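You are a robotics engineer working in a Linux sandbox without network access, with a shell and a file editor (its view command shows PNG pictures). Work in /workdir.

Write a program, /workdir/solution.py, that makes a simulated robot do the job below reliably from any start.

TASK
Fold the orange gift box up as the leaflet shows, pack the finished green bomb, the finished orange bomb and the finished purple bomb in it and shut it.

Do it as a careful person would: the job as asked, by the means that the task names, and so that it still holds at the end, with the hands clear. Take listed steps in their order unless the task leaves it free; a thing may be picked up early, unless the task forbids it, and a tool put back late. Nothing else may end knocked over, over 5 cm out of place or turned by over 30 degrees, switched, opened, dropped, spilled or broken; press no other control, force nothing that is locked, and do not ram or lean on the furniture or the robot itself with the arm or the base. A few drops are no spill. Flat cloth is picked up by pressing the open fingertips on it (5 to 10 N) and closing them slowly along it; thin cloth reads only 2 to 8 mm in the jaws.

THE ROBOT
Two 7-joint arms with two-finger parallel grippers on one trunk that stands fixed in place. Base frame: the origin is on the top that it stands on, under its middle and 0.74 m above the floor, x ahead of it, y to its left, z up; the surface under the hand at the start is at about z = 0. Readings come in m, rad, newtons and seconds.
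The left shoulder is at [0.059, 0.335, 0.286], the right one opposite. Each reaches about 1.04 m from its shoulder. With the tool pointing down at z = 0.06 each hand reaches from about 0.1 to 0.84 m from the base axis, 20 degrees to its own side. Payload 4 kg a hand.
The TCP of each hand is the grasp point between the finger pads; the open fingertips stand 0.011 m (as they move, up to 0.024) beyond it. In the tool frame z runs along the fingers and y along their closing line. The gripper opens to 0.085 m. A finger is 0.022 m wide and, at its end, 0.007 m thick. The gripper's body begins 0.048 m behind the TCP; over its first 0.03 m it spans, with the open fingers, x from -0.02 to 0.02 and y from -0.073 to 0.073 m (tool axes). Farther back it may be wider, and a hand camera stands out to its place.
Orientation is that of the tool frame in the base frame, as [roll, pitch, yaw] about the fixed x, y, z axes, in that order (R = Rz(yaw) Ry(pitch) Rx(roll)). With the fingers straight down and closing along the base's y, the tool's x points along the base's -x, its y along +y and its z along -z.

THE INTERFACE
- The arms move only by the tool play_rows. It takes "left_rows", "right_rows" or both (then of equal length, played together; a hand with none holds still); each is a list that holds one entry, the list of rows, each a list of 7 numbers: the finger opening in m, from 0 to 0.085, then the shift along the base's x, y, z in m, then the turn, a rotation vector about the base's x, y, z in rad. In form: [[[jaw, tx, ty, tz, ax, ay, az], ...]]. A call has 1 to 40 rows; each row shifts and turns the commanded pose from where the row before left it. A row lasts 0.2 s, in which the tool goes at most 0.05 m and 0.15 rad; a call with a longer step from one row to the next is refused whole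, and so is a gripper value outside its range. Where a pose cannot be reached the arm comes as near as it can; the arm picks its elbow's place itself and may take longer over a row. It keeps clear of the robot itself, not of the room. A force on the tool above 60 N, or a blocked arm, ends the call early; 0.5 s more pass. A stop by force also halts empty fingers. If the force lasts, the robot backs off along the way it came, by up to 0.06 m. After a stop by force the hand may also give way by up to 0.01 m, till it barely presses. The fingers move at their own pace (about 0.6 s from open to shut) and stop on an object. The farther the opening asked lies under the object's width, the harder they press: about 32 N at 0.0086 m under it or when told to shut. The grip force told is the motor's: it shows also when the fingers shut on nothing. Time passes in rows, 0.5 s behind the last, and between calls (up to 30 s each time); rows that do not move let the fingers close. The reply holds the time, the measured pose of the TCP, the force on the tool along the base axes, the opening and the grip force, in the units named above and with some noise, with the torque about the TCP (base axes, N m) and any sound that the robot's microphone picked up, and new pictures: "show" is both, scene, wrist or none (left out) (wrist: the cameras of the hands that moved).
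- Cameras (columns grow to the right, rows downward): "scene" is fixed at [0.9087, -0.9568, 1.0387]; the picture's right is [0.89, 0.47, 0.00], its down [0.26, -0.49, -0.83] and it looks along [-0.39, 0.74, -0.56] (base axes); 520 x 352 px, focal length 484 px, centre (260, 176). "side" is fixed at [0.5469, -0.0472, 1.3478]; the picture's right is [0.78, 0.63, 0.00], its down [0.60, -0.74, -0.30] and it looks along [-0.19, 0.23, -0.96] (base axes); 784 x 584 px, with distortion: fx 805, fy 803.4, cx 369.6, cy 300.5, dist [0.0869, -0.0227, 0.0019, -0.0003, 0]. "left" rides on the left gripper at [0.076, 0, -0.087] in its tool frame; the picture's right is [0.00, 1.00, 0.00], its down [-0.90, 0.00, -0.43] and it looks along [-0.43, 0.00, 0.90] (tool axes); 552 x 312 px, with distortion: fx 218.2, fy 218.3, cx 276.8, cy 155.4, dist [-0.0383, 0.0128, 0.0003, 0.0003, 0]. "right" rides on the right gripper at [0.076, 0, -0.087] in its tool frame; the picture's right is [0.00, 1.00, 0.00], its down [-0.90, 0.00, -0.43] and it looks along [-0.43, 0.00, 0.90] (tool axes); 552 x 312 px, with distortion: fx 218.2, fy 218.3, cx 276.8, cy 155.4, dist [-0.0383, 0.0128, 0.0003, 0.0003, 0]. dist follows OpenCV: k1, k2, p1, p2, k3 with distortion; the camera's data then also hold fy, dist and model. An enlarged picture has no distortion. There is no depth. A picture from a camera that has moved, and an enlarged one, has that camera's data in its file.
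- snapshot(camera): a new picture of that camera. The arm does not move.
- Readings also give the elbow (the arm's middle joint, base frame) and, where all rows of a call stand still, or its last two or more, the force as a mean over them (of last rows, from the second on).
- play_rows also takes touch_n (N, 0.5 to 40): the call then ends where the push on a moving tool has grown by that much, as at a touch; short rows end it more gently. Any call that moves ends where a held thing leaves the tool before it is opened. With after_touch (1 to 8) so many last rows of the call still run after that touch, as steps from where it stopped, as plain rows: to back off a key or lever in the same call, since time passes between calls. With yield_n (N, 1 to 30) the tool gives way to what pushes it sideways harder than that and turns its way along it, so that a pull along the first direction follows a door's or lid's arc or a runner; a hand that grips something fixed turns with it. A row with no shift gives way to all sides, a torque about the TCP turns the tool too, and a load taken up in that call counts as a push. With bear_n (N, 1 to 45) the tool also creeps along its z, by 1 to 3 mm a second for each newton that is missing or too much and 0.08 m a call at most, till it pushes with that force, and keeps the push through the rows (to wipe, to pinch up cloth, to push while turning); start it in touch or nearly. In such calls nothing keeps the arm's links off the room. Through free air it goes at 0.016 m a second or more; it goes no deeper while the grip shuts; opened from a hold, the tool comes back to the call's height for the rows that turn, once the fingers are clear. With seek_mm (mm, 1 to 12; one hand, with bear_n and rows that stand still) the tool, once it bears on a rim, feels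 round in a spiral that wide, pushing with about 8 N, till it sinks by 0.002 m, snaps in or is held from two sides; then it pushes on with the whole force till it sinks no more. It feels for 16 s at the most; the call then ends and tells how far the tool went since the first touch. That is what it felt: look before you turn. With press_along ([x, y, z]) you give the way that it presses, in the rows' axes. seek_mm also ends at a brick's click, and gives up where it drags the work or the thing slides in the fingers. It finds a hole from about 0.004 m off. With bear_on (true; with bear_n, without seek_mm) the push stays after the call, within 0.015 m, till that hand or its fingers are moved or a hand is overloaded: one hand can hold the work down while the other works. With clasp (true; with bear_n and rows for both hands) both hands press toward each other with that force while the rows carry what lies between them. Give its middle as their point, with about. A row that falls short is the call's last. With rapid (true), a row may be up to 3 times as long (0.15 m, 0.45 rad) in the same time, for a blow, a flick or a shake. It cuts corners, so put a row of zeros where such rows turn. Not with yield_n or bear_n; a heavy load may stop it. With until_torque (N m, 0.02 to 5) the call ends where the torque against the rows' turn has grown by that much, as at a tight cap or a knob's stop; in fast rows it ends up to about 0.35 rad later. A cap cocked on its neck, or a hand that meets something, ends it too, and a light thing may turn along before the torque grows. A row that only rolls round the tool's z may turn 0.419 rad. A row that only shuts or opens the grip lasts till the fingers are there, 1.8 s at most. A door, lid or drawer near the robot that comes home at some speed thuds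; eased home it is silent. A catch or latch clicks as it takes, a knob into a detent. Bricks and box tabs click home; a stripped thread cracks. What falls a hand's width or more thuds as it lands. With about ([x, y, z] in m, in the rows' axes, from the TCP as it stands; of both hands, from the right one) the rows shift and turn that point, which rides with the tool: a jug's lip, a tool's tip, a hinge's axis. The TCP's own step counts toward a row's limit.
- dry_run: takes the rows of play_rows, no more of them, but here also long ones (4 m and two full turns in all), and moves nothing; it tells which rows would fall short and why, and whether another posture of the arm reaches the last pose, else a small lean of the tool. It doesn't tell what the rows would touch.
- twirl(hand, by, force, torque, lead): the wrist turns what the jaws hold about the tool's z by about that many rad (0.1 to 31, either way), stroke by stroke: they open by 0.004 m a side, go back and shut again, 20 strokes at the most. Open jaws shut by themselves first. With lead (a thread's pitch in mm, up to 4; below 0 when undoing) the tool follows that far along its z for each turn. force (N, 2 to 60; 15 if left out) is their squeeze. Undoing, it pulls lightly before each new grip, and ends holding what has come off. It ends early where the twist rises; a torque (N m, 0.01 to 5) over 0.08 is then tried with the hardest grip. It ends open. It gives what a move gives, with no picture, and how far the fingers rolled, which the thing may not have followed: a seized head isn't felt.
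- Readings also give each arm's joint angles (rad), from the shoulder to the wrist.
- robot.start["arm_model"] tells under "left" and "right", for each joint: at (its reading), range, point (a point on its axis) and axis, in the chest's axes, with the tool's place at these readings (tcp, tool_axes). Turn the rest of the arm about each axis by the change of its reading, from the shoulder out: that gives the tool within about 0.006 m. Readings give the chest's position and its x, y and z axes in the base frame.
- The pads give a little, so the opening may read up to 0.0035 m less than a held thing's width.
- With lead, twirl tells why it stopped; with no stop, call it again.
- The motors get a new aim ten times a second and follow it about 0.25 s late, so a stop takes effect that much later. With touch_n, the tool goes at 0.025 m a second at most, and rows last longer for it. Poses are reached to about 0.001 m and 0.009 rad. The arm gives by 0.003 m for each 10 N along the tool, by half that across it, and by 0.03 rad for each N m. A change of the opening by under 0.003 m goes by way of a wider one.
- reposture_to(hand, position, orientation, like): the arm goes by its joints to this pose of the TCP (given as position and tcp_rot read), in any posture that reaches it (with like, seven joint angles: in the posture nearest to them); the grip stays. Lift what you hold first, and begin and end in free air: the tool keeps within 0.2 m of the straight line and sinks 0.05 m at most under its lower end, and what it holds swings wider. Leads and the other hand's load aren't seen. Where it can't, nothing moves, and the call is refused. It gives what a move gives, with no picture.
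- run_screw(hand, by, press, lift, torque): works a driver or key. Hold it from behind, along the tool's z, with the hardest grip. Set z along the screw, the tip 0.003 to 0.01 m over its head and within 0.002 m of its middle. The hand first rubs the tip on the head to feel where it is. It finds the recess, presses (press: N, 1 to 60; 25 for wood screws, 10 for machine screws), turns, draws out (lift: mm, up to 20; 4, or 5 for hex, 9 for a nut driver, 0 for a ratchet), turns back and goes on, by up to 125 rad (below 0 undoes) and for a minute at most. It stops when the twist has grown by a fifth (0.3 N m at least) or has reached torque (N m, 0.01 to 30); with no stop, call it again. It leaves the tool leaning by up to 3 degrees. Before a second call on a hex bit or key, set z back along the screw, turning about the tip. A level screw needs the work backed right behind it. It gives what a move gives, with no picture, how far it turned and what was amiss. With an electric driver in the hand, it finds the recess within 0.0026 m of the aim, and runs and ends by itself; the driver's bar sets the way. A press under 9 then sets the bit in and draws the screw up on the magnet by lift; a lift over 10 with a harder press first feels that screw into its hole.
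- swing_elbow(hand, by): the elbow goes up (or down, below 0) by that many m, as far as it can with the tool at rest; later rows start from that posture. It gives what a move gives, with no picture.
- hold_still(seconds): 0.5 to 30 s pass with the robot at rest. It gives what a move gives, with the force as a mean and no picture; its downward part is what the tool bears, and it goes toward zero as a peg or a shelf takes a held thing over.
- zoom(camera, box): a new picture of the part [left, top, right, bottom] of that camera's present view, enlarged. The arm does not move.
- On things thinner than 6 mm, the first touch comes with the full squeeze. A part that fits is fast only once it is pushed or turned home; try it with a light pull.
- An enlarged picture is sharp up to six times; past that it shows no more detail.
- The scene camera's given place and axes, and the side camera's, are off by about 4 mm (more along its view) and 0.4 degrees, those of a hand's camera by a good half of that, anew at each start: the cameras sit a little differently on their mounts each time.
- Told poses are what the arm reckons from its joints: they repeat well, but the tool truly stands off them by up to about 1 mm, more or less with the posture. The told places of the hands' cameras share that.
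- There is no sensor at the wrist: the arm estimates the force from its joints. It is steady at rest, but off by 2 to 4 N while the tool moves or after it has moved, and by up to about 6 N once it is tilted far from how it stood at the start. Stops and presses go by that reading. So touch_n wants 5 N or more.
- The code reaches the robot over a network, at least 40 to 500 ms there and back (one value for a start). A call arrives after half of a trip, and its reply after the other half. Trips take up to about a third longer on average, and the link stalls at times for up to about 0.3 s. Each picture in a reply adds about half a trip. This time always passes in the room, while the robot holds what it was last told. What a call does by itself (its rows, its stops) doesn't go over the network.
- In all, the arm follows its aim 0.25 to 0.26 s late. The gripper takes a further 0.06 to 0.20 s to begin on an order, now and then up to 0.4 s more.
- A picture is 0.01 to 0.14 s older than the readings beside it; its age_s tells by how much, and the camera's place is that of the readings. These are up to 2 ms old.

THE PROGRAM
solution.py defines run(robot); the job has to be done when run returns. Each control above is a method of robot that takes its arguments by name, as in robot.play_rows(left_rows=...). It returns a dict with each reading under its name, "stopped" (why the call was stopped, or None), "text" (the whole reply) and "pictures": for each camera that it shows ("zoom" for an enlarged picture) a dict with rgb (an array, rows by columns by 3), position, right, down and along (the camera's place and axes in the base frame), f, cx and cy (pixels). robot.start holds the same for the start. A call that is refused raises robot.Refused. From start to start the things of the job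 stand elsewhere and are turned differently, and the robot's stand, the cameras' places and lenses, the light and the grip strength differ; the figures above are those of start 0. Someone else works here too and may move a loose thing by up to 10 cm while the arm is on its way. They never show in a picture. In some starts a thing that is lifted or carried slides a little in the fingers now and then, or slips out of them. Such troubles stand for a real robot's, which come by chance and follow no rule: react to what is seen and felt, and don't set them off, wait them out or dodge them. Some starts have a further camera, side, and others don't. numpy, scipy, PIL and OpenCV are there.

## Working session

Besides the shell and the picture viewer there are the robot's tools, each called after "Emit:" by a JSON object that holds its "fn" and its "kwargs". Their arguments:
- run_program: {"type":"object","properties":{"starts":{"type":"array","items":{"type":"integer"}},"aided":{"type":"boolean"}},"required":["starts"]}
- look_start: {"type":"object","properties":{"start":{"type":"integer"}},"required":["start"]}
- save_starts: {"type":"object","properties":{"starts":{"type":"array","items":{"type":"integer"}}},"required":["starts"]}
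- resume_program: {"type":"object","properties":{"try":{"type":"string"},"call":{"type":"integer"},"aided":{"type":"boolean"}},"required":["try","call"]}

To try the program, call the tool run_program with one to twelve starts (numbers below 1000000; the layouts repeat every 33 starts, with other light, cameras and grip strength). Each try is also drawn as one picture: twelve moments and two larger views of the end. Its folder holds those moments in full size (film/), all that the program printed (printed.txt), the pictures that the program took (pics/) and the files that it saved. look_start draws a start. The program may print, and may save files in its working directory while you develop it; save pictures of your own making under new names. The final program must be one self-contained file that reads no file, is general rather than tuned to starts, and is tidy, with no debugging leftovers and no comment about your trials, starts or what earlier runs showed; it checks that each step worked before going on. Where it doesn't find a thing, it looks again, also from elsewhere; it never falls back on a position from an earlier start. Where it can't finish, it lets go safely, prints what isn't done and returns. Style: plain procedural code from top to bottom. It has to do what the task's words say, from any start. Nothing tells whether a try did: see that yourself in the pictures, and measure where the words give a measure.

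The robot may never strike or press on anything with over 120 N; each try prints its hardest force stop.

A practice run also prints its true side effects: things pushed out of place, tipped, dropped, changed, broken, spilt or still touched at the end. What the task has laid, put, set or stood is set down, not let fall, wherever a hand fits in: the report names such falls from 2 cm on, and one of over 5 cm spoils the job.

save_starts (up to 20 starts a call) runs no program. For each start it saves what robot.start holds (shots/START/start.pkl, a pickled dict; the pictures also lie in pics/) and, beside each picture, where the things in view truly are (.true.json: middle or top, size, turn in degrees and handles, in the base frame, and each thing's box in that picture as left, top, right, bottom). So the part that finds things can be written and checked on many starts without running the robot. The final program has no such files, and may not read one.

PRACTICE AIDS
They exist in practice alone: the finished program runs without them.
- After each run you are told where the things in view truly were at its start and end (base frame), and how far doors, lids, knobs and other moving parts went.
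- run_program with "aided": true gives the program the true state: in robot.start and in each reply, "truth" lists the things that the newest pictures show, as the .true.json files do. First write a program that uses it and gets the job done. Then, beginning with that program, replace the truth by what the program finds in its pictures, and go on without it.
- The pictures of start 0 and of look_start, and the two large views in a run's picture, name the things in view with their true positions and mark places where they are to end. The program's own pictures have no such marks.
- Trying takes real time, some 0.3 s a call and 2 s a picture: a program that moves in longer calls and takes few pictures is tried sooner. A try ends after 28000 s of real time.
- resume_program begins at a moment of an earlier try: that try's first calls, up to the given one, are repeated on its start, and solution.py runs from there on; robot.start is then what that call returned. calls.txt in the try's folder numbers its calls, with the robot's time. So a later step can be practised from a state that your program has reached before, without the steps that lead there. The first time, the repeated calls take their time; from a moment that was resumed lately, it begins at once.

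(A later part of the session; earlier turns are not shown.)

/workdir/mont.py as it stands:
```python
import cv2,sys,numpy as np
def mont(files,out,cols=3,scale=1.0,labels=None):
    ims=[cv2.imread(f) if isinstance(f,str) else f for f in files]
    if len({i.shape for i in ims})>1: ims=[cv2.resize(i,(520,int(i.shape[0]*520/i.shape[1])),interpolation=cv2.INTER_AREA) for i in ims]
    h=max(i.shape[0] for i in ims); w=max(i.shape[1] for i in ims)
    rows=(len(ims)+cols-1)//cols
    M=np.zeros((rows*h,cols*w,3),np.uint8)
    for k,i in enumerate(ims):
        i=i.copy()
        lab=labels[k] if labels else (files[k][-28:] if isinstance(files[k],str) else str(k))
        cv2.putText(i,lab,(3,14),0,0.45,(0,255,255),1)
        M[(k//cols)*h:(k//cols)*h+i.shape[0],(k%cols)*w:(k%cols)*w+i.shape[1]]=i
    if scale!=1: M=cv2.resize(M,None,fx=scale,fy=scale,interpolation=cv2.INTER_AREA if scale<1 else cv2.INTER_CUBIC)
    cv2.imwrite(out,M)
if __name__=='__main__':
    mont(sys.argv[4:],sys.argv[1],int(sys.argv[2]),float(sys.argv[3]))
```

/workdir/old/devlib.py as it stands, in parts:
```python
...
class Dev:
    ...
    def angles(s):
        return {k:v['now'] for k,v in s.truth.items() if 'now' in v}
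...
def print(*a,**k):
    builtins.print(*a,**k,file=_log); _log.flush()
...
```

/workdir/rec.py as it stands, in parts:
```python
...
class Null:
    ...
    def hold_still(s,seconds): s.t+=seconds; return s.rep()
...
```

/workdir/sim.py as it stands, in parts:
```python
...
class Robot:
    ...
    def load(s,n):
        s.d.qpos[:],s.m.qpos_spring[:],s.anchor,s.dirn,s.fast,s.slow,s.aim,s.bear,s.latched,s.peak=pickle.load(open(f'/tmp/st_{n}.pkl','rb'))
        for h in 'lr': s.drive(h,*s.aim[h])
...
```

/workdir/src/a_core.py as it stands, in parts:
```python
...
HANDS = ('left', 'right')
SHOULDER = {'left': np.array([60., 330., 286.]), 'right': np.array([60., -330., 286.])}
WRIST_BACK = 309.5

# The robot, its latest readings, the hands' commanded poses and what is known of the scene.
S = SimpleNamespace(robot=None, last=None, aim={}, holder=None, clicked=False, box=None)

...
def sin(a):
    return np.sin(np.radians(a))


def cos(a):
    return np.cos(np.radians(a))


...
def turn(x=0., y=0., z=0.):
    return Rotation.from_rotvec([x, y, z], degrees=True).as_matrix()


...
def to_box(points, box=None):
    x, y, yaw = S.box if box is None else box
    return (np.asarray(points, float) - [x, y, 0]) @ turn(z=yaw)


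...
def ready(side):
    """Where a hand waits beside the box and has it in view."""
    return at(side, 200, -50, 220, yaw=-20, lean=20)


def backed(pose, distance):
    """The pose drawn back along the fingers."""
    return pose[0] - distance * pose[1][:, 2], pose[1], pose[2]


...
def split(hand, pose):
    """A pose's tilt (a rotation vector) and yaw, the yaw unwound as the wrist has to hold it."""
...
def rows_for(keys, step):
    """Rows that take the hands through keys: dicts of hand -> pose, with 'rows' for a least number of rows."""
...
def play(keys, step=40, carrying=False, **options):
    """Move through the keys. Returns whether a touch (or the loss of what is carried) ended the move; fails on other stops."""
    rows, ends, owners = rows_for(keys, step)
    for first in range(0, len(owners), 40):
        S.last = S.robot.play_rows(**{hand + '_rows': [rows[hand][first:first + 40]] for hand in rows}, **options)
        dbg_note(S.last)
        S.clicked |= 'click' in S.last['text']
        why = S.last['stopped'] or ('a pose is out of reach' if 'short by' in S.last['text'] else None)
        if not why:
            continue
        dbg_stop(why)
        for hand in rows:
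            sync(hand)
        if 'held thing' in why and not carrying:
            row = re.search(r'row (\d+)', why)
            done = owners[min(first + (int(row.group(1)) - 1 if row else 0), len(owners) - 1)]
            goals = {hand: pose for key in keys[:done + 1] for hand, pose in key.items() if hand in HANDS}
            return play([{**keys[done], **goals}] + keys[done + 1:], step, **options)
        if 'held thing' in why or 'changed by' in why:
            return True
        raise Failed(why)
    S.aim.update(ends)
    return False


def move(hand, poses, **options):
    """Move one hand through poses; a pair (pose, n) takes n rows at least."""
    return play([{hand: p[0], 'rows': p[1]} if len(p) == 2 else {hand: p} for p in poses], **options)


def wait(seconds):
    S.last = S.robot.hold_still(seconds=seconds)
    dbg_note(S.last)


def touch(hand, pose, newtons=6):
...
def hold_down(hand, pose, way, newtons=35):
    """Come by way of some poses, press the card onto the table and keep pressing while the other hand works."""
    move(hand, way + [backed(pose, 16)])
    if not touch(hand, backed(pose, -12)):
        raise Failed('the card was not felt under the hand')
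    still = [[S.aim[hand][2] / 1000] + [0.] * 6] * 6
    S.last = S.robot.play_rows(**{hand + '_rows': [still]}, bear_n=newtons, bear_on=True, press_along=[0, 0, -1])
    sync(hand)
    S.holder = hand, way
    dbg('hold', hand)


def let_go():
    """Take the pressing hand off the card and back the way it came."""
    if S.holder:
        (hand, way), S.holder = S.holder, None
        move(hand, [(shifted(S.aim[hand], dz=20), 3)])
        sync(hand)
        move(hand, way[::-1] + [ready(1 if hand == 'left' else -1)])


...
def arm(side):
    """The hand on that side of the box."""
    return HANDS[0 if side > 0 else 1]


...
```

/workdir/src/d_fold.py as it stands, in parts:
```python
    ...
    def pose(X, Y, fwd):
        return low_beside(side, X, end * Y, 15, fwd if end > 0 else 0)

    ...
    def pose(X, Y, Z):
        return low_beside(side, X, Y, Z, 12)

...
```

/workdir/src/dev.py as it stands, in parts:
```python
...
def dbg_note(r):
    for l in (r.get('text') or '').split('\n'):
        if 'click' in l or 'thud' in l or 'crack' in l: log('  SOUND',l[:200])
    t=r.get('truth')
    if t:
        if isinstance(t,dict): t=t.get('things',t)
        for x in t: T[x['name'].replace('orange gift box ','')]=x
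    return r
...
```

Emit:
{"fn": "run_program", "kwargs": {"starts": [7,18,25,28,30,23], "aided": true}}

```text
start 7: the program ran to its end; ended at 22 s after 40 calls; force stops 0; side effects: none; picture: runs/048_start7/film.png
truly, at the start (base frame, m): orange gift box middle [0.344, -0.185, 0.001], turned 91.0 degrees; finished green bomb middle [0.198, 0.213, 0.038], turned -178.0 degrees; orange gift box inside top [0.34, -0.185, 0.003], turned 91.0 degrees; finished orange bomb middle [0.185, 0.124, 0.038], turned 160.0 degrees; finished purple bomb middle [0.173, 0.035, 0.038], turned 177.0 degrees; orange gift box front wall middle [0.429, -0.184, 0.001], turned to 0.0 degrees (shut 90.0, open 0.0); orange gift box left front ear middle [0.429, -0.311, 0.001], turned to -0.0 degrees (shut 90.0, open 0.0); orange gift box left outer wall middle [0.346, -0.327, 0.001], turned to -0.0 degrees (shut 90.0, open 0.0); orange gift box back wall middle [0.258, -0.187, 0.001], turned to -0.0 degrees (shut 90.0, open 0.0); orange gift box right front ear middle [0.426, -0.057, 0.001], turned to -0.0 degrees (shut 90.0, open 0.0); orange gift box left wall top middle [0.346, -0.364, 0.001], turned to -0.0 degrees (shut 90.0, open 0.0); orange gift box left back ear middle [0.262, -0.313, 0.001], turned to 0.0 degrees (shut 90.0, open 0.0); orange gift box right outer wall middle [0.342, -0.044, 0.001], turned to -0.0 degrees (shut 90.0, open 0.0); orange gift box right inner wall middle [0.341, 0.029, 0.001], turned to -0.0 degrees (shut 90.0, open 0.0); orange gift box left inner wall middle [0.347, -0.4, 0.001], turned to -0.0 degrees (shut 90.0, open 0.0); orange gift box right wall top middle [0.341, -0.007, 0.001], turned to -0.0 degrees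 (shut 90.0, open 0.0)
truly, at the end (base frame, m): orange gift box middle [0.344, -0.185, 0.001], turned 91.0 degrees; finished green bomb middle [0.198, 0.213, 0.038], turned -178.0 degrees; orange gift box inside top [0.34, -0.185, 0.003], turned 91.0 degrees; finished orange bomb middle [0.185, 0.124, 0.038], turned 160.0 degrees; finished purple bomb middle [0.173, 0.035, 0.038], turned 177.0 degrees; orange gift box left inner wall middle [0.347, -0.4, 0.001], turned to -0.0 degrees (shut 90.0, open 0.0); orange gift box left wall top middle [0.346, -0.364, 0.001], turned to -0.0 degrees (shut 90.0, open 0.0); orange gift box left outer wall middle [0.346, -0.327, 0.001], turned to -0.0 degrees (shut 90.0, open 0.0); orange gift box left front ear middle [0.429, -0.311, 0.001], turned to -0.0 degrees (shut 90.0, open 0.0)
truly, parts that move: orange gift box front wall turns from 90 (shut) to 0 (open) degrees: 0 at the start, 0 to 0 on the way, 0 at the end; orange gift box left front ear turns from 90 (shut) to 0 (open) degrees: -0 at the start, -0 to -0 on the way, -0 at the end; orange gift box left outer wall turns from 90 (shut) to 0 (open) degrees: -0 at the start, -0 to -0 on the way, -0 at the end; orange gift box back wall turns from 90 (shut) to 0 (open) degrees: -0 at the start, -0 to -0 on the way, -0 at the end; orange gift box right front ear turns from 90 (shut) to 0 (open) degrees: -0 at the start, -0 to -0 on the way, -0 at the end; orange gift box left wall top turns from 90 (shut) to 0 (open) degrees: -0 at the start, -0 to -0 on the way, -0 at the end; orange gift box left back ear turns from 90 (shut) to 0 (open) degrees: 0 at the start, 0 to 0 on the way, 0 at the end; orange gift box right outer wall turns from 90 (shut) to 0 (open)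 degrees: -0 at the start, -0 to -0 on the way, -0 at the end

start 18: the program ran to its end; ended at 24 s after 10 calls; force stops 0; side effects: none; picture: runs/048_start18/film.png
truly, at the start (base frame, m): orange gift box middle [0.138, 0.099, 0.001], turned -89.0 degrees; finished green bomb middle [0.263, -0.218, 0.038], turned 176.0 degrees; orange gift box inside top [0.142, 0.099, 0.003], turned -89.0 degrees; finished orange bomb middle [0.241, -0.305, 0.038], turned 154.0 degrees; finished purple bomb middle [0.219, -0.392, 0.038], turned 171.0 degrees; box leaflet middle [0.571, -0.046, 0.133], turned -104.0 degrees; orange gift box right lid wing middle [0.309, -0.021, 0.001], turned to 0.0 degrees (shut 90.0, open 0.0); orange gift box tuck flap middle [0.389, 0.102, 0.001], turned to -0.0 degrees (shut 90.0, open 0.0); orange gift box lid middle [0.308, 0.101, 0.001], turned to -0.0 degrees (shut 90.0, open 0.0); orange gift box right back ear middle [0.224, -0.026, 0.001], turned to 0.0 degrees (shut 90.0, open 0.0); gift board middle [0.241, -0.305, 0.006], turned 166.0 degrees; orange gift box back wall middle [0.224, 0.1, 0.001], turned to -0.0 degrees (shut 90.0, open 0.0)
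truly, at the end (base frame, m): orange gift box middle [0.138, 0.099, 0.001], turned -89.0 degrees; finished green bomb middle [0.263, -0.218, 0.038], turned 176.0 degrees; orange gift box inside top [0.142, 0.099, 0.003], turned -89.0 degrees; finished orange bomb middle [0.241, -0.305, 0.038], turned 154.0 degrees; finished purple bomb middle [0.219, -0.392, 0.038], turned 171.0 degrees
truly, parts that move: orange gift box right lid wing turns from 90 (shut) to 0 (open) degrees: 0 at the start, 0 to 0 on the way, 0 at the end; orange gift box tuck flap turns from 90 (shut) to 0 (open) degrees: -0 at the start, -0 to -0 on the way, -0 at the end; orange gift box lid turns from 90 (shut) to 0 (open) degrees: -0 at the start, -0 to -0 on the way, -0 at the end; orange gift box right back ear turns from 90 (shut) to 0 (open) degrees: 0 at the start, 0 to 0 on the way, 0 at the end; orange gift box back wall turns from 90 (shut) to 0 (open) degrees: -0 at the start, -0 to -0 on the way, -0 at the end; orange gift box left lid wing turns from 90 (shut) to 0 (open) degrees: 0 at the start, 0 to 0 on the way, 0 at the end; orange gift box left back ear turns from 90 (shut) to 0 (open) degrees: 0 at the start, 0 to 0 on the way, 0 at the end; orange gift box left inner wall turns from 90 (shut) to 0 (open) degrees: -0 at the start, -0 to -0 on the way, -0 at the end

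start 25: the program ran to its end; ended at 22 s after 10 calls; force stops 0; side effects: none; picture: runs/048_start25/film.png
truly, at the start (base frame, m): orange gift box middle [0.168, -0.054, 0.001], turned 68.0 degrees; finished green bomb middle [0.414, 0.087, 0.038], turned 23.0 degrees; orange gift box inside top [0.164, -0.053, 0.003], turned 68.0 degrees; finished orange bomb middle [0.395, 0.175, 0.038], turned 1.0 degrees; finished purple bomb middle [0.375, 0.263, 0.038], turned 18.0 degrees; gift board middle [0.395, 0.175, 0.006], turned 13.0 degrees; orange gift box front wall middle [0.247, -0.086, 0.001], turned to 0.0 degrees (shut 90.0, open 0.0); orange gift box right front ear middle [0.293, 0.031, 0.001], turned to -0.0 degrees (shut 90.0, open 0.0); orange gift box right inner wall middle [0.249, 0.145, 0.001], turned to -0.0 degrees (shut 90.0, open 0.0); orange gift box left front ear middle [0.198, -0.203, 0.001], turned to -0.0 degrees (shut 90.0, open 0.0); orange gift box right wall top middle [0.235, 0.111, 0.001], turned to -0.0 degrees (shut 90.0, open 0.0); orange gift box right outer wall middle [0.221, 0.077, 0.001], turned to -0.0 degrees (shut 90.0, open 0.0); orange gift box left outer wall middle [0.114, -0.185, 0.001], turned to -0.0 degrees (shut 90.0, open 0.0); orange gift box left wall top middle [0.1, -0.22, 0.001], turned to -0.0 degrees (shut 90.0, open 0.0)
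truly, at the end (base frame, m): orange gift box middle [0.168, -0.054, 0.001], turned 68.0 degrees; finished green bomb middle [0.414, 0.087, 0.038], turned 23.0 degrees; orange gift box inside top [0.164, -0.053, 0.003], turned 68.0 degrees; finished orange bomb middle [0.395, 0.175, 0.038], turned 1.0 degrees; finished purple bomb middle [0.375, 0.263, 0.038], turned 18.0 degrees
truly, parts that move: orange gift box front wall turns from 90 (shut) to 0 (open) degrees: 0 at the start, 0 to 0 on the way, 0 at the end; orange gift box right front ear turns from 90 (shut) to 0 (open) degrees: -0 at the start, -0 to -0 on the way, -0 at the end; orange gift box right inner wall turns from 90 (shut) to 0 (open) degrees: -0 at the start, -0 to -0 on the way, -0 at the end; orange gift box left front ear turns from 90 (shut) to 0 (open) degrees: -0 at the start, -0 to -0 on the way, -0 at the end; orange gift box right wall top turns from 90 (shut) to 0 (open) degrees: -0 at the start, -0 to -0 on the way, -0 at the end; orange gift box right outer wall turns from 90 (shut) to 0 (open) degrees: -0 at the start, -0 to -0 on the way, -0 at the end; orange gift box left outer wall turns from 90 (shut) to 0 (open) degrees: -0 at the start, -0 to -0 on the way, -0 at the end; orange gift box left wall top turns from 90 (shut) to 0 (open) degrees: -0 at the start, -0 to -0 on the way, -0 at the end

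start 28: the program ran to its end; ended at 20 s after 10 calls; force stops 0; side effects: none; picture: runs/048_start28/film.png
truly, at the start (base frame, m): orange gift box middle [0.175, -0.195, 0.001], turned 59.0 degrees; finished green bomb middle [0.312, 0.305, 0.038], turned -121.0 degrees; orange gift box inside top [0.172, -0.193, 0.003], turned 59.0 degrees; finished orange bomb middle [0.38, 0.246, 0.038], turned -143.0 degrees; finished purple bomb middle [0.449, 0.188, 0.038], turned -126.0 degrees; gift board middle [0.38, 0.246, 0.006], turned -131.0 degrees; orange gift box right front ear middle [0.313, -0.13, 0.001], turned to -0.0 degrees (shut 90.0, open 0.0); orange gift box right wall top middle [0.268, -0.043, 0.001], turned to -0.0 degrees (shut 90.0, open 0.0); orange gift box right inner wall middle [0.286, -0.012, 0.001], turned to -0.0 degrees (shut 90.0, open 0.0); orange gift box right outer wall middle [0.248, -0.074, 0.001], turned to -0.0 degrees (shut 90.0, open 0.0); orange gift box front wall middle [0.248, -0.24, 0.001], turned to -0.0 degrees (shut 90.0, open 0.0); orange gift box right back ear middle [0.169, -0.043, 0.001], turned to 0.0 degrees (shut 90.0, open 0.0)
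truly, at the end (base frame, m): orange gift box middle [0.175, -0.195, 0.001], turned 59.0 degrees; finished green bomb middle [0.312, 0.305, 0.038], turned -121.0 degrees; orange gift box inside top [0.172, -0.193, 0.003], turned 59.0 degrees; finished orange bomb middle [0.38, 0.246, 0.038], turned -143.0 degrees; finished purple bomb middle [0.449, 0.188, 0.038], turned -126.0 degrees; gift board middle [0.38, 0.246, 0.006], turned -131.0 degrees
truly, parts that move: orange gift box right front ear turns from 90 (shut) to 0 (open) degrees: -0 at the start, -0 to -0 on the way, -0 at the end; orange gift box right wall top turns from 90 (shut) to 0 (open) degrees: -0 at the start, -0 to -0 on the way, -0 at the end; orange gift box right inner wall turns from 90 (shut) to 0 (open) degrees: -0 at the start, -0 to -0 on the way, -0 at the end; orange gift box right outer wall turns from 90 (shut) to 0 (open) degrees: -0 at the start, -0 to -0 on the way, -0 at the end; orange gift box front wall turns from 90 (shut) to 0 (open) degrees: -0 at the start, -0 to -0 on the way, -0 at the end; orange gift box right back ear turns from 90 (shut) to 0 (open) degrees: 0 at the start, 0 to 0 on the way, 0 at the end; orange gift box left front ear turns from 90 (shut) to 0 (open) degrees: -0 at the start, -0 to -0 on the way, -0 at the end; orange gift box left outer wall turns from 90 (shut) to 0 (open) degrees: -0 at the start, -0 to -0 on the way, -0 at the end

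start 30: the program ran to its end; ended at 22 s after 10 calls; force stops 0; side effects: none; picture: runs/048_start30/film.png
truly, at the start (base frame, m): orange gift box middle [0.141, 0.08, 0.001], turned -81.0 degrees; finished green bomb middle [0.27, -0.258, 0.038], turned 177.0 degrees; orange gift box inside top [0.144, 0.08, 0.003], turned -81.0 degrees; finished orange bomb middle [0.249, -0.346, 0.038], turned 155.0 degrees; finished purple bomb middle [0.229, -0.433, 0.038], turned 172.0 degrees; orange gift box right lid wing middle [0.327, -0.015, 0.001], turned to 0.0 degrees (shut 90.0, open 0.0); orange gift box right back ear middle [0.243, -0.032, 0.001], turned to 0.0 degrees (shut 90.0, open 0.0); orange gift box lid middle [0.308, 0.106, 0.001], turned to -0.0 degrees (shut 90.0, open 0.0); orange gift box tuck flap middle [0.388, 0.119, 0.001], turned to -0.0 degrees (shut 90.0, open 0.0); box leaflet middle [0.568, 0.135, 0.133], turned -94.0 degrees; orange gift box back wall middle [0.225, 0.093, 0.001], turned to -0.0 degrees (shut 90.0, open 0.0); orange gift box right wall top middle [0.169, -0.097, 0.001], turned to -0.0 degrees (shut 90.0, open 0.0); orange gift box right outer wall middle [0.163, -0.06, 0.001], turned to -0.0 degrees (shut 90.0, open 0.0); orange gift box right inner wall middle [0.174, -0.132, 0.001], turned to -0.0 degrees (shut 90.0, open 0.0); orange gift box left lid wing middle [0.289, 0.227, 0.001], turned to 0.0 degrees (shut 90.0, open 0.0); orange gift box right front ear middle [0.078, -0.059, 0.001], turned to -0.0 degrees (shut 90.0, open 0.0)
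truly, at the end (base frame, m): orange gift box middle [0.141, 0.08, 0.001], turned -81.0 degrees; finished green bomb middle [0.27, -0.258, 0.038], turned 177.0 degrees; orange gift box inside top [0.144, 0.08, 0.003], turned -81.0 degrees; finished orange bomb middle [0.249, -0.346, 0.038], turned 155.0 degrees; finished purple bomb middle [0.229, -0.433, 0.038], turned 172.0 degrees; gift board middle [0.249, -0.346, 0.006], turned 167.0 degrees
truly, parts that move: orange gift box right lid wing turns from 90 (shut) to 0 (open) degrees: 0 at the start, 0 to 0 on the way, 0 at the end; orange gift box right back ear turns from 90 (shut) to 0 (open) degrees: 0 at the start, 0 to 0 on the way, 0 at the end; orange gift box lid turns from 90 (shut) to 0 (open) degrees: -0 at the start, -0 to -0 on the way, -0 at the end; orange gift box tuck flap turns from 90 (shut) to 0 (open) degrees: -0 at the start, -0 to -0 on the way, -0 at the end; orange gift box back wall turns from 90 (shut) to 0 (open) degrees: -0 at the start, -0 to -0 on the way, -0 at the end; orange gift box right wall top turns from 90 (shut) to 0 (open) degrees: -0 at the start, -0 to -0 on the way, -0 at the end; orange gift box right outer wall turns from 90 (shut) to 0 (open) degrees: -0 at the start, -0 to -0 on the way, -0 at the end; orange gift box right inner wall turns from 90 (shut) to 0 (open) degrees: -0 at the start, -0 to -0 on the way, -0 at the end

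start 23: the program ran to its end; ended at 22 s after 10 calls; force stops 0; side effects: none; picture: runs/048_start23/film.png
truly, at the start (base frame, m): orange gift box middle [0.29, 0.143, 0.001], turned 70.0 degrees; finished green bomb middle [0.096, 0.574, 0.038], turned -93.0 degrees; orange gift box inside top [0.286, 0.145, 0.003], turned 70.0 degrees; finished orange bomb middle [0.184, 0.553, 0.038], turned -115.0 degrees; finished purple bomb middle [0.271, 0.532, 0.038], turned -98.0 degrees; orange gift box left front ear middle [0.326, -0.004, 0.001], turned to -0.0 degrees (shut 90.0, open 0.0); orange gift box front wall middle [0.37, 0.114, 0.001], turned to 0.0 degrees (shut 90.0, open 0.0); gift board middle [0.184, 0.553, 0.006], turned -103.0 degrees; orange gift box left outer wall middle [0.242, 0.01, 0.001], turned to -0.0 degrees (shut 90.0, open 0.0); orange gift box left wall top middle [0.23, -0.025, 0.001], turned to -0.0 degrees (shut 90.0, open 0.0); orange gift box left inner wall middle [0.218, -0.059, 0.001], turned to -0.0 degrees (shut 90.0, open 0.0); orange gift box right front ear middle [0.412, 0.234, 0.001], turned to -0.0 degrees (shut 90.0, open 0.0); orange gift box left back ear middle [0.168, 0.052, 0.001], turned to 0.0 degrees (shut 90.0, open 0.0); orange gift box back wall middle [0.209, 0.172, 0.001], turned to -0.0 degrees (shut 90.0, open 0.0); orange gift box right outer wall middle [0.338, 0.276, 0.001], turned to -0.0 degrees (shut 90.0, open 0.0); orange gift box right wall top middle [0.35, 0.311, 0.001], turned to -0.0 degrees (shut 90.0, open 0.0)
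truly, at the end (base frame, m): orange gift box middle [0.29, 0.143, 0.001], turned 70.0 degrees; finished green bomb middle [0.096, 0.574, 0.038], turned -93.0 degrees; orange gift box inside top [0.286, 0.145, 0.003], turned 70.0 degrees; finished orange bomb middle [0.184, 0.553, 0.038], turned -115.0 degrees; finished purple bomb middle [0.271, 0.532, 0.038], turned -98.0 degrees; orange gift box right inner wall middle [0.362, 0.345, 0.001], turned to -0.0 degrees (shut 90.0, open 0.0); orange gift box right wall top middle [0.35, 0.311, 0.001], turned to -0.0 degrees (shut 90.0, open 0.0); orange gift box right outer wall middle [0.338, 0.276, 0.001], turned to -0.0 degrees (shut 90.0, open 0.0)
truly, parts that move: orange gift box left front ear turns from 90 (shut) to 0 (open) degrees: -0 at the start, -0 to -0 on the way, -0 at the end; orange gift box front wall turns from 90 (shut) to 0 (open) degrees: 0 at the start, 0 to 0 on the way, 0 at the end; orange gift box left outer wall turns from 90 (shut) to 0 (open) degrees: -0 at the start, -0 to -0 on the way, -0 at the end; orange gift box left wall top turns from 90 (shut) to 0 (open) degrees: -0 at the start, -0 to -0 on the way, -0 at the end; orange gift box left inner wall turns from 90 (shut) to 0 (open) degrees: -0 at the start, -0 to -0 on the way, -0 at the end; orange gift box right front ear turns from 90 (shut) to 0 (open) degrees: -0 at the start, -0 to -0 on the way, -0 at the end; orange gift box left back ear turns from 90 (shut) to 0 (open) degrees: 0 at the start, 0 to 0 on the way, 0 at the end; orange gift box back wall turns from 90 (shut) to 0 (open) degrees: -0 at the start, -0 to -0 on the way, -0 at the end
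```

```bash
cd /workdir; cat runs/048_start7/log.txt; python3 mont.py v/a.png 4 0.75 $(for s in 7 18 25 28 30 23; do ls runs/048_start$s/pics/*{left,right}.png | grep -v /000 | sort; done)
```

```text
trunk 10 70 
trunk 100 70 
trunk 250 70 
other 10 100 left hand would fall short: row 2 (row 2: the arm would meet the robot's body; short by 0.014 m and 0.0 rad; no clear posture reaches the last pose from here; it does with the tool turned by [-0.192, 0.192, 0.0] rad about the base axes)
other 100 100 left hand would fall short: row 2 (row 2: the arm would meet the other arm; short by 0.014 m and 0.0 rad; no clear posture reaches the last pose from here; it does with the tool turned by [-0.192, 0.192, 0.0] rad about the base axes)
other 250 150 left hand would fall short: row 1, 2 (row 1: joint 4 at its end (1 is at the shoulder); short by 0.066 m and 0.052 rad; another posture of the arm reaches the last pose)
```

View /workdir/v/a.png

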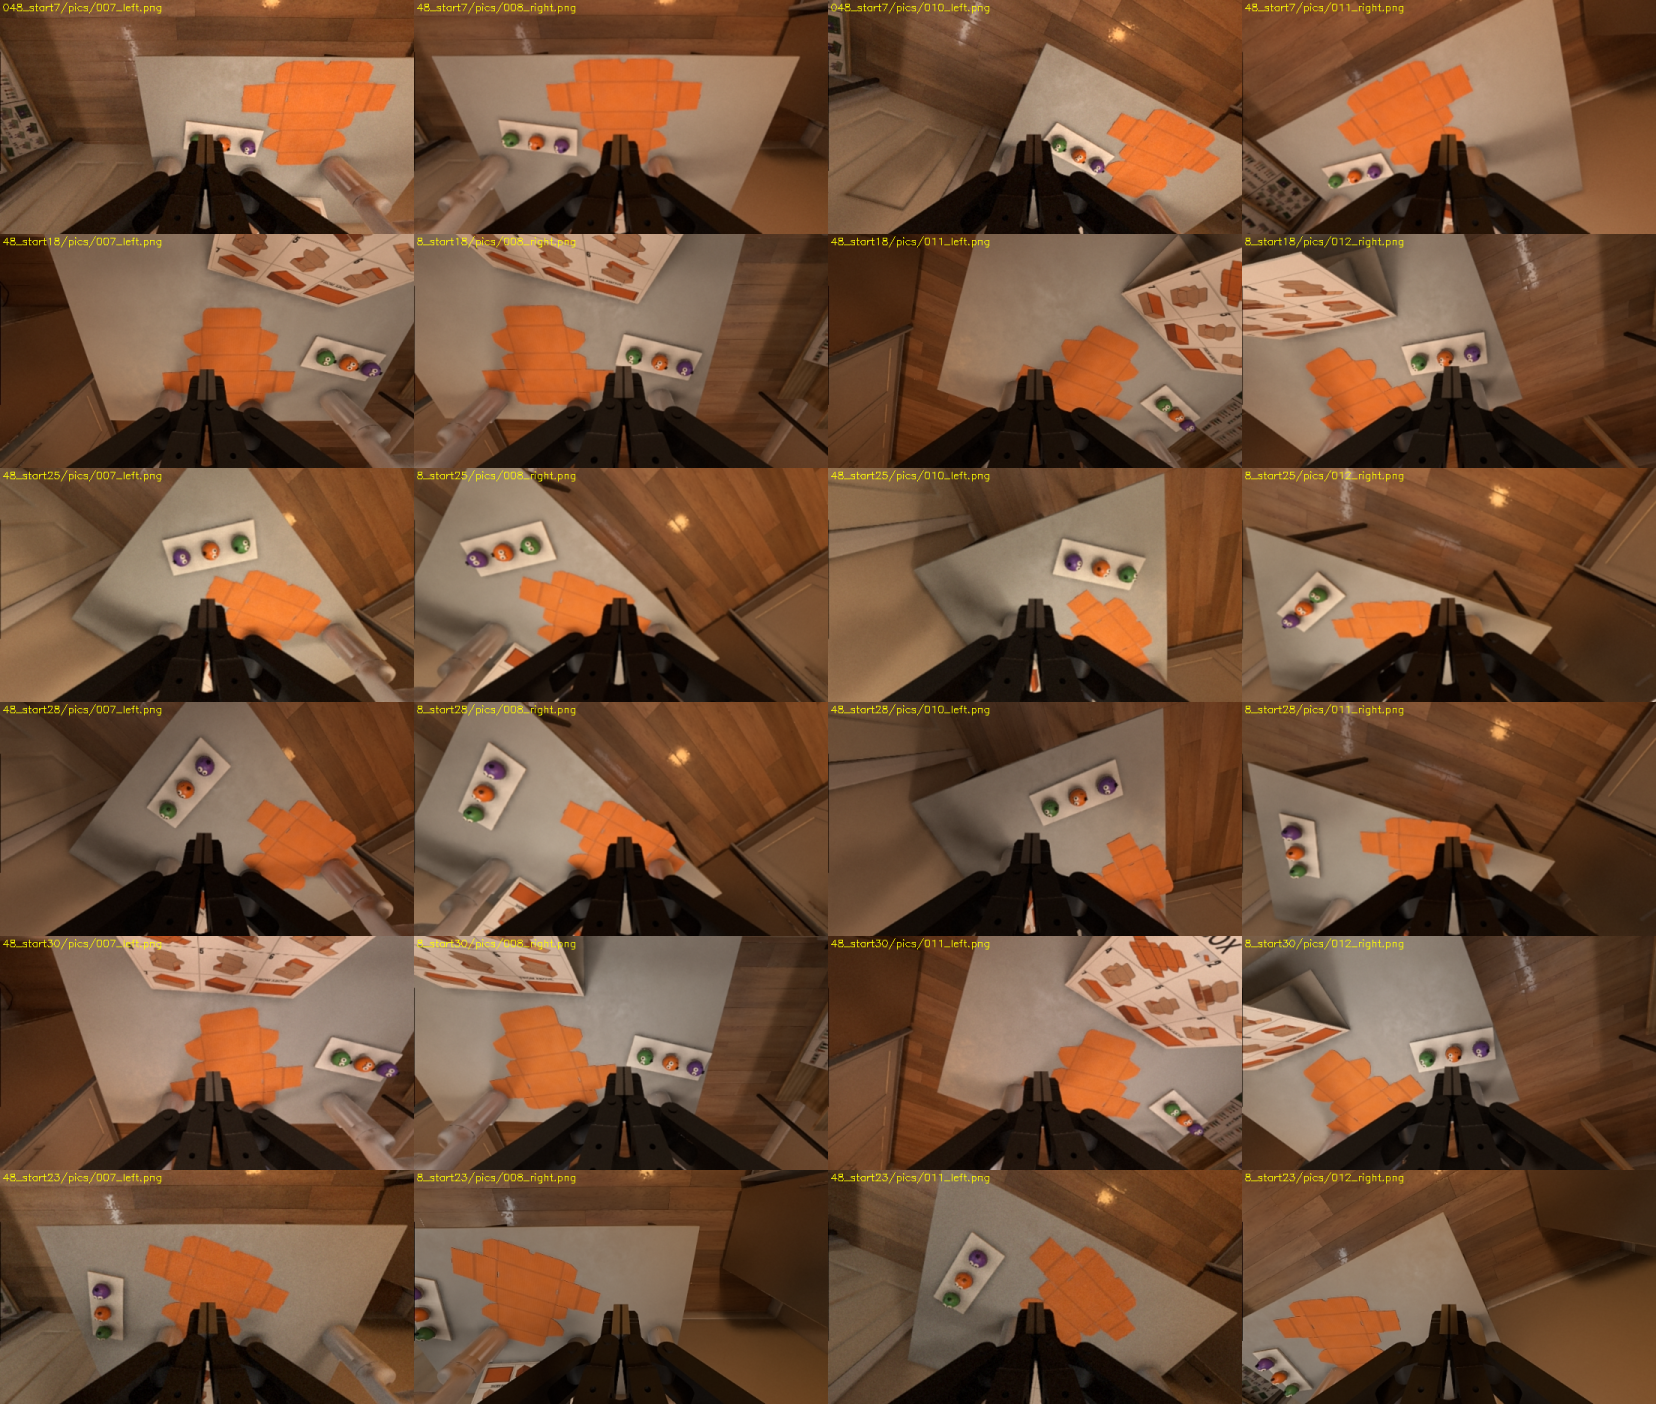

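```bash
cd /workdir
cat > src/b_model.py <<'E'


# ---------------------------------------------------------------- the box's shape

HALF_CARD = 1.25


def make_panels():
    """The blank's panels: name -> (parent, a point on the crease, the crease's axis, outline), as the blank lies flat."""
    def both(points):
        return points + [(-x, y) for x, y in points[::-1]]

    panels = {
        'floor': (None, None, None, both([(107, -51), (107, 51)])),
        'front': ('floor', (0, -51), (-1, 0), both([(104, -119), (104, -51)])),
        'back': ('floor', (0, 51), (1, 0), both([(104, 51), (104, 119.2)])),
        'lid': ('back', (0, 119.2), (1, 0), both([(98.5, 119.2), (98.5, 218.1)])),
        'tuck': ('lid', (0, 218.1), (1, 0), both([(94, 218.1), (94, 260), (87.5, 275.5), (72, 282)]))}
    ear = [(104, 54), (151.5, 54), (151.5, 102), (130, 117), (104, 117)]
    wing = [(96.3, 123), (104, 123), (128, 129), (148, 146), (158, 165), (158, 193), (99, 214), (96.3, 214)]
    for side in (1, -1):
        for name, parent, crease, outline in (
                (('ear', side, 1), 'back', 104, ear),
                (('ear', side, -1), 'front', 104, [(x, -y) for x, y in ear]),
                (('wing', side), 'lid', 96.3, wing),
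                (('outer', side), 'floor', 107, [(107, -52.5), (175.5, -52.5), (175.5, 52.5), (107, 52.5)]),
                (('top', side), ('outer', side), 175.5, [(175.5, -49), (181.4, -49), (181.4, 49), (175.5, 49)]),
                (('inner', side), ('top', side), 181.4, [(181.4, -49), (248.5, -46), (248.5, 46), (181.4, 49)])):
            panels[name] = parent, (side * crease, 0), (0, -side), [(side * x, y) for x, y in outline]
    return panels


PANELS = make_panels()


def folded(angles):
    """Each panel's outline in the box's frame and its normal, with the creases at these angles."""
    placed, shapes = {None: (np.eye(3), np.array([0, 0, HALF_CARD]))}, {}
    for name, (parent, point, axis, outline) in PANELS.items():
        axes, shift = placed[parent]
        if angles.get(name):
            bend, point = turn(*np.multiply(axis, angles[name])), np.array([*point, 0.])
            axes, shift = axes @ bend, shift + axes @ (point - bend @ point)
        placed[name] = axes, shift
        shapes[name] = np.array(outline) @ axes[:, :2].T + shift, axes[:, 2]
    return shapes


def along_outline(outline, spacing):
    """Points along a closed outline, and the direction of the edge at each."""
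    points, directions = [], []
    for a, b in zip(outline, np.roll(outline, -1, 0)):
        length = np.linalg.norm(b - a)
        count = max(round(length / spacing), 1)
        points.append(a + (np.arange(count)[:, None] + 0.5) / count * (b - a))
        directions.append(np.tile((b - a) / length, (count, 1)))
    return np.concatenate(points), np.concatenate(directions)


def placed_at(points, boxes):
    """Points of the box's frame in the base frame, for many poses of the box at once."""
    c, s = cos(boxes[:, 2:]), sin(boxes[:, 2:])
    X, Y = points[:, 0], points[:, 1]
    return boxes[:, :1] + c * X - s * Y, boxes[:, 1:2] + s * X + c * Y
E
cat > src/d_place.py <<'E'


# ---------------------------------------------------------------- where to work

# Balls that cover a hand: x, y and the distance behind the fingertips in the tool frame, and the radius.
HAND_BALLS = np.array([[0, 0, 8, 13], [0, 0, 45, 28], [0, 42, 78, 24], [0, -42, 78, 24], [0, 0, 130, 45], [80, 0, 122, 24],
                       [55, 25, 172, 30], [55, -25, 172, 30], [0, 0, 230, 45], [0, 0, 333, 50]], float)


def rehearse(steps):
    """The poses, in the box's frame, that each side's hand takes in these steps, and the spots that are pressed on."""
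    kept = S.box, S.aim, S.holder
    S.box, S.aim, S.rehearsal = (0, 0, 90), dict(S.aim), []
    for step, *arguments in steps:
        step(*arguments)
    poses = {side: [(to_box(key[arm(side)][0]), turn(z=-90) @ key[arm(side)][1], key[arm(side)][2])
                    for key in S.rehearsal if arm(side) in key] for side in (1, -1)}
    pressed = [to_box(key['pressed']) for key in S.rehearsal if 'pressed' in key]
    (S.box, S.aim, S.holder), S.rehearsal = kept, None
    return poses, pressed


def thinned(rows, size):
    """One of the rows for each cell of that size."""
    return rows[np.unique(np.round(rows / size), axis=0, return_index=True)[1]]


def reach_margin(hand, tcp, fingers, camera):
    """How far, in mm or quarter degrees, an arm with its elbow up is from the limits of its elbow and wrist."""
    def dot(a, b):
        return (a * b).sum(-1, keepdims=True)

    reach = tcp - WRIST_BACK * fingers - SHOULDER[hand]
    length = np.sqrt(dot(reach, reach))
    out = reach / length
    up = [0, 0, 1] - out * out[..., 2:]
    run = np.clip((UPPER_ARM ** 2 - FOREARM ** 2 + length ** 2) / (2 * length), -UPPER_ARM, UPPER_ARM)
    forearm = (reach - run * out - up * np.sqrt((UPPER_ARM ** 2 - run ** 2) / dot(up, up))) / FOREARM
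    bend = np.degrees(np.arccos(np.clip(dot(forearm, fingers), -1, 1)))
    roll = np.degrees(np.arccos(np.clip(dot(forearm, camera) / (sin(bend) + 1e-6), -1, 1)))
    return np.min([length - 250, 720 - length, 4 * (112 - bend), 4 * (bend - 8), 4 * (168 - roll)], 0)[..., 0]


def clearance(x, y, z, radius, obstacles):
    """How far balls stay from the obstacles."""
    return np.min([np.maximum(on_map(distance, x, y), z - height) - radius for distance, height in obstacles], 0).min(-1)


def margins(boxes, rehearsed, card, least=-np.inf):
    """For each pose of the box, the least room that the arms, the hands and the card have; -inf once it is under `least`."""
    poses, pressed = rehearsed
    margin = np.full(len(boxes), 99.)

    def limit(room):
        open_ = np.flatnonzero(margin > -np.inf)
        if len(open_):
            margin[open_] = np.minimum(margin[open_], room(boxes[open_]))
            margin[margin < least] = -np.inf

    def turned(vectors, boxes, shift):
        x, y = placed_at(vectors, boxes * [shift, shift, 1])
        return np.stack([x, y, np.broadcast_to(vectors[:, 2], x.shape)], -1)

    support = np.array([[90, 25, 0], [-90, 25, 0], [90, -25, 0], [-90, -25, 0]] + pressed)
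    limit(lambda boxes: on_map(S.table, *placed_at(support, boxes)).min(-1) - 5)
    limit(lambda boxes: clearance(*placed_at(card, boxes), card[:, 2], 5, S.things))
    for side in (1, -1):
        if not poses[side]:
            continue
        wrists = thinned(np.array([[*tcp, *(300 * axes[:, 2]), *(100 * axes[:, 0])] for tcp, axes, _ in poses[side]]), 40)
        balls = thinned(np.concatenate([np.c_[tcp + (HAND_BALLS[:, :3] * [1, 1, -1] + [0, 0, 24]) @ axes.T, HAND_BALLS[:, 3]]
                                        for tcp, axes, _ in poses[side]]), 20)
        for hand in HANDS:
            def room(boxes):
                mine = (side * sin(boxes[:, 2]) > 0) == (hand == 'left')
                reach = np.full(len(boxes), 99.)
                reach[mine] = reach_margin(hand, turned(wrists[:, :3], boxes[mine], 1), turned(wrists[:, 3:6] / 300, boxes[mine], 0),
                                           turned(wrists[:, 6:] / 100, boxes[mine], 0)).min(-1)
                return reach
            limit(room)
        limit(lambda boxes: clearance(*placed_at(balls, boxes), balls[:, 2], balls[:, 3], S.things + S.robot_parts))
    return margin
E
python3 - <<'E'
s=open('/workdir/src/a_core.py').read()
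s=s.replace("WRIST_BACK = 309.5\n","UPPER_ARM, FOREARM, WRIST_BACK = 421., 314., 309.5\n")
s=s.replace("holder=None, clicked=False, box=None)","holder=None, clicked=False, rehearsal=None,\n                    box=None, angles={}, mounts={}, bombs={}, table=None, things=[], robot_parts=[])")
s=s.replace('''    rows, ends, owners = rows_for(keys, step)
''','''    if S.rehearsal is not None:
        S.rehearsal += keys
        return False
    rows, ends, owners = rows_for(keys, step)
''')
s=s.replace('''def wait(seconds):
    S.last = S.robot.hold_still(seconds=seconds)
    dbg_note(S.last)
''','''def wait(seconds):
    if S.rehearsal is None:
        S.last = S.robot.hold_still(seconds=seconds)
        dbg_note(S.last)
''')
s=s.replace('''    move(hand, way + [backed(pose, 16)])
    if not touch''','''    move(hand, way + [backed(pose, 16)])
    if S.rehearsal is not None:
        S.rehearsal += [{'pressed': pose[0] + pose[1] @ [0, y * pose[2] / 2, 24]} for y in (1, -1)]
        return
    if not touch''')
s=s.replace("    return HANDS[0 if side > 0 else 1]\n","    return HANDS[0 if side * sin(S.box[2]) > 0 else 1]\n")
s=s.replace("ready(1 if hand == 'left' else -1)","ready(1 if hand == arm(1) else -1)")
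open('/workdir/src/a_core.py','w').write(s)
E
cat > src/c_see.py <<'E'


# ---------------------------------------------------------------- maps of the table

CELL = 4.
MAP_X, MAP_Y = np.meshgrid(np.arange(-300, 800, CELL), np.arange(-850, 850, CELL), indexing='ij')


def on_map(values, x, y):
    i = np.clip(np.rint((x - MAP_X[0, 0]) / CELL).astype(int), 0, MAP_X.shape[0] - 1)
    j = np.clip(np.rint((y - MAP_Y[0, 0]) / CELL).astype(int), 0, MAP_X.shape[1] - 1)
    return values[i, j]


def distance_from(region):
    """Each cell's distance from a region, below zero inside it."""
    return CELL * (ndimage.distance_transform_edt(~region) - ndimage.distance_transform_edt(region))


def disc(x, y, radius):
    return np.hypot(MAP_X - x, MAP_Y - y) - radius
E
cat > world.py <<'E'
"""true layouts for offline planning"""
import json,glob,numpy as np
def loadG():
    G={}; exec(''.join(open(f).read() for f in sorted(glob.glob('src/[a-y]_*.py'))),G)
    for k in 'dbg dbg_note dbg_stop dbg_view dbg_look log'.split(): G[k]=lambda *a,**k:None
    return G
TAB={int(k):v for k,v in json.load(open('tables.json')).items()}
TAB.update({2:[0,432,-660],23:[0,476,-404],28:[-45,372,-505],29:[-45,372,-505],18:[0,730,-500],30:[0,730,-520]})
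def truth(s):
    d={}
    for f in glob.glob(f'shots/{s}/pics/*.true.json'):
        for t in json.load(open(f))['things']: d[t['name']]=t
    return d
def setup(G,s):
    S=G['S']; d=truth(s); X,Y=G['MAP_X'],G['MAP_Y']; cos,sin=G['cos'],G['sin']
    def rect(cx,cy,a,hu,hv): return (abs((X-cx)*cos(a)+(Y-cy)*sin(a))<hu)&(abs(-(X-cx)*sin(a)+(Y-cy)*cos(a))<hv)
    a,e,v0=TAB[s][:3]; a=round(a/45)*45; u,v=e-400,v0+550
    S.table=-G['distance_from'](rect(u*cos(a)-v*sin(a),u*sin(a)+v*cos(a),a,400,550))
    B={c:1000*np.array(d[f'finished {c} bomb']['centre']) for c in('green','orange','purple')}; S.bombs=B; w=B['purple']-B['green']
    S.things=[(np.min([G['disc'](*p[:2],30) for p in B.values()],0),74),(G['distance_from'](rect(*B['orange'][:2],G['angle_of'](*w[:2]),140,60)),13)]
    if s in(18,30): cx,cy,a={18:(571,-46,-104),30:(568,135,-94)}[s]; S.things.append((G['distance_from'](rect(cx,cy,a,265,90)),280))
    S.robot_parts=[(np.minimum(np.minimum(G['disc'](60,330,55),G['disc'](60,-330,55)),G['disc'](0,0,35)),400)]
    b=d['orange gift box']; S.box=np.array([1000*b['centre'][0],1000*b['centre'][1],b['yaw']])
    for h in G['HANDS']: S.aim[h]=G['ready'](1)
    S.last={h+k:v for h in G['HANDS'] for k,v in(('_position',[0,0,0]),('_tcp_rot',[0,0,0]),('_finger_gap',0))}
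E
cat > plan0.py <<'E'
from world import *; import time,sys
G=loadG(); globals().update({k:v for k,v in G.items() if not k.startswith('__')})
def card(*states): return thinned(np.concatenate([along_outline(o,25)[0] for a in states for o,n in folded(a).values()]),20)
W={'front':90,'back':90}; TR={**W,**{(k,s):90 for k in('outer','top','inner') for s in(1,-1)}}
def phases(s): return dict(
 walls=([(hold_back_wall,-s),(crease_front_wall,-s,6),(crease_back_wall,-s),(hold_side_flap,s),(stand_back_wall,s),(fold_back_wall,s,159),(fold_front_wall,s,158)],card({},{'back':155,'lid':-10})),
 ears=([(hold_floor,s),(fold_ears,s,{1:165,-1:165}),(square_walls,s)],card(W)),
 side=([(hold_floor,s,36,16,4),(crease_side,s,7),(roll_side,s)],card(W)),
 wing=([(hold_floor,s,22,50),(fold_wing,s,175)],card(TR)),
 tuck=([(hold_floor,s,22,50),(crease_tuck,s)],card(TR)),
 shut=([(tuck_in,s,-28,45),(press_lid,s),(leave_backstop,s)],card(TR)))
grid=np.stack(np.meshgrid(np.arange(130,520,15.),np.arange(-360,361,20.),np.arange(-175,180,10.)),-1).reshape(-1,3)
for n in map(int,sys.argv[1:]):
    setup(G,n); out=f'{n}:'; t=time.time()
    for ph in phases(1):
        for s in(1,-1):
            steps,c=phases(s)[ph]; m=margins(grid,rehearse(steps),c,-40); i=np.argmax(np.minimum(m,30)-abs(grid[:,2]-90)*.02)
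            out+=f" {ph if s>0 else '/'} {m[i]:.0f}@{','.join(str(int(v)) for v in grid[i])}"
    print(out,'%.0fs'%(time.time()-t),flush=True)
E
python3 plan0.py 7 10 17 22 31 14 & python3 plan0.py 25 28 29 18 30 21; wait
```

```text
25: walls -9@235,-40,155 / -5@145,180,65 ears 36@160,300,85 / 35@235,-100,105 side 34@250,-80,-5 / 34@265,-60,115 wing 32@175,320,85 / 35@235,-100,105 tuck 38@205,-140,85 / 30@250,-100,95 shut 30@280,-60,115 / 35@295,-40,-55 6s
7: walls 26@340,-220,85 / -3@370,-80,-95 ears 38@250,-360,85 / 33@160,-320,95 side 35@235,-360,85 / 34@340,-220,95 wing 40@250,-360,85 / 32@175,-320,95 tuck 38@280,-360,85 / 30@280,-240,95 shut 33@355,-160,95 / 32@400,100,85 6s
10: walls 19@310,-240,85 / -7@160,-80,-175 ears 38@250,-360,85 / 33@160,-320,95 side 35@235,-360,85 / 32@250,-360,115 wing 40@250,-360,85 / 32@175,-320,95 tuck 38@280,-360,85 / 30@280,-240,95 shut 37@205,-80,-145 / 31@280,-160,-65 4s
28: walls 11@265,0,165 / 4@370,-60,45 ears 34@205,-60,-5 / 38@235,-100,105 side 34@235,-120,75 / 33@265,-80,115 wing 30@265,-120,75 / 32@325,-20,95 tuck 38@205,-140,85 / 30@250,-100,95 shut 30@280,-60,115 / 35@190,80,-35 5s
17: walls 26@340,-220,85 / -0@160,-60,-175 ears 38@250,-360,85 / 33@160,-320,95 side 35@235,-360,85 / 31@310,-240,95 wing 40@250,-360,85 / 32@175,-320,95 tuck 38@280,-360,85 / 30@280,-240,95 shut 33@355,-160,95 / 30@325,-280,65 6s
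29: walls 4@250,0,165 / -4@280,-40,155 ears 34@205,-60,-5 / 38@235,-100,105 side 34@250,-80,-5 / 33@265,-80,115 wing 33@220,-120,65 / 36@235,-100,105 tuck 38@205,-140,85 / 30@250,-100,95 shut 30@280,-60,115 / 30@295,0,-45 5s
22: walls 19@310,-240,85 / -1@160,-60,-175 ears 38@250,-360,85 / 33@160,-320,95 side 35@235,-360,85 / 32@250,-360,115 wing 40@250,-360,85 / 32@175,-320,95 tuck 38@280,-360,85 / 30@280,-240,95 shut 35@190,-80,-145 / 36@250,-100,-85 4s
31: walls 19@310,-240,85 / -0@160,-60,-175 ears 38@250,-360,85 / 33@160,-320,95 side 35@235,-360,85 / 32@250,-360,115 wing 40@250,-360,85 / 32@175,-320,95 tuck 38@280,-360,85 / 30@280,-240,95 shut 29@235,-20,155 / 37@220,-20,25 4s
18: walls -0@160,60,-5 / 13@280,260,105 ears 37@265,140,85 / 33@250,360,85 side 30@295,220,75 / 32@280,160,95 wing 32@265,140,85 / 36@265,320,95 tuck 36@220,20,95 / 33@190,20,95 shut 34@250,80,-95 / 30@280,60,65 7s
14: walls 1@235,-40,155 / -4@280,-40,155 ears 36@190,280,85 / 38@235,-100,105 side 32@250,360,65 / 33@265,-80,115 wing 30@190,260,85 / 36@235,-100,105 tuck 38@205,-140,85 / 30@250,-100,95 shut 30@280,-60,115 / 34@205,40,-45 5s
30: walls -0@160,60,-5 / -5@145,180,65 ears 34@235,240,85 / 28@250,360,85 side 32@265,340,65 / 31@235,160,95 wing 33@235,200,85 / 36@250,340,95 tuck 30@220,-20,95 / 32@190,-20,95 shut 19@190,80,-105 / 9@280,120,75 7s
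21: walls 27@340,-20,-95 / 27@340,40,-75 ears 31@295,-280,85 / 31@190,-280,95 side 31@250,-280,85 / 31@310,-240,95 wing 31@295,-280,85 / 31@190,-280,95 tuck 31@250,-280,85 / 30@280,-240,95 shut 33@355,-160,95 / 32@340,-240,75 5s
```

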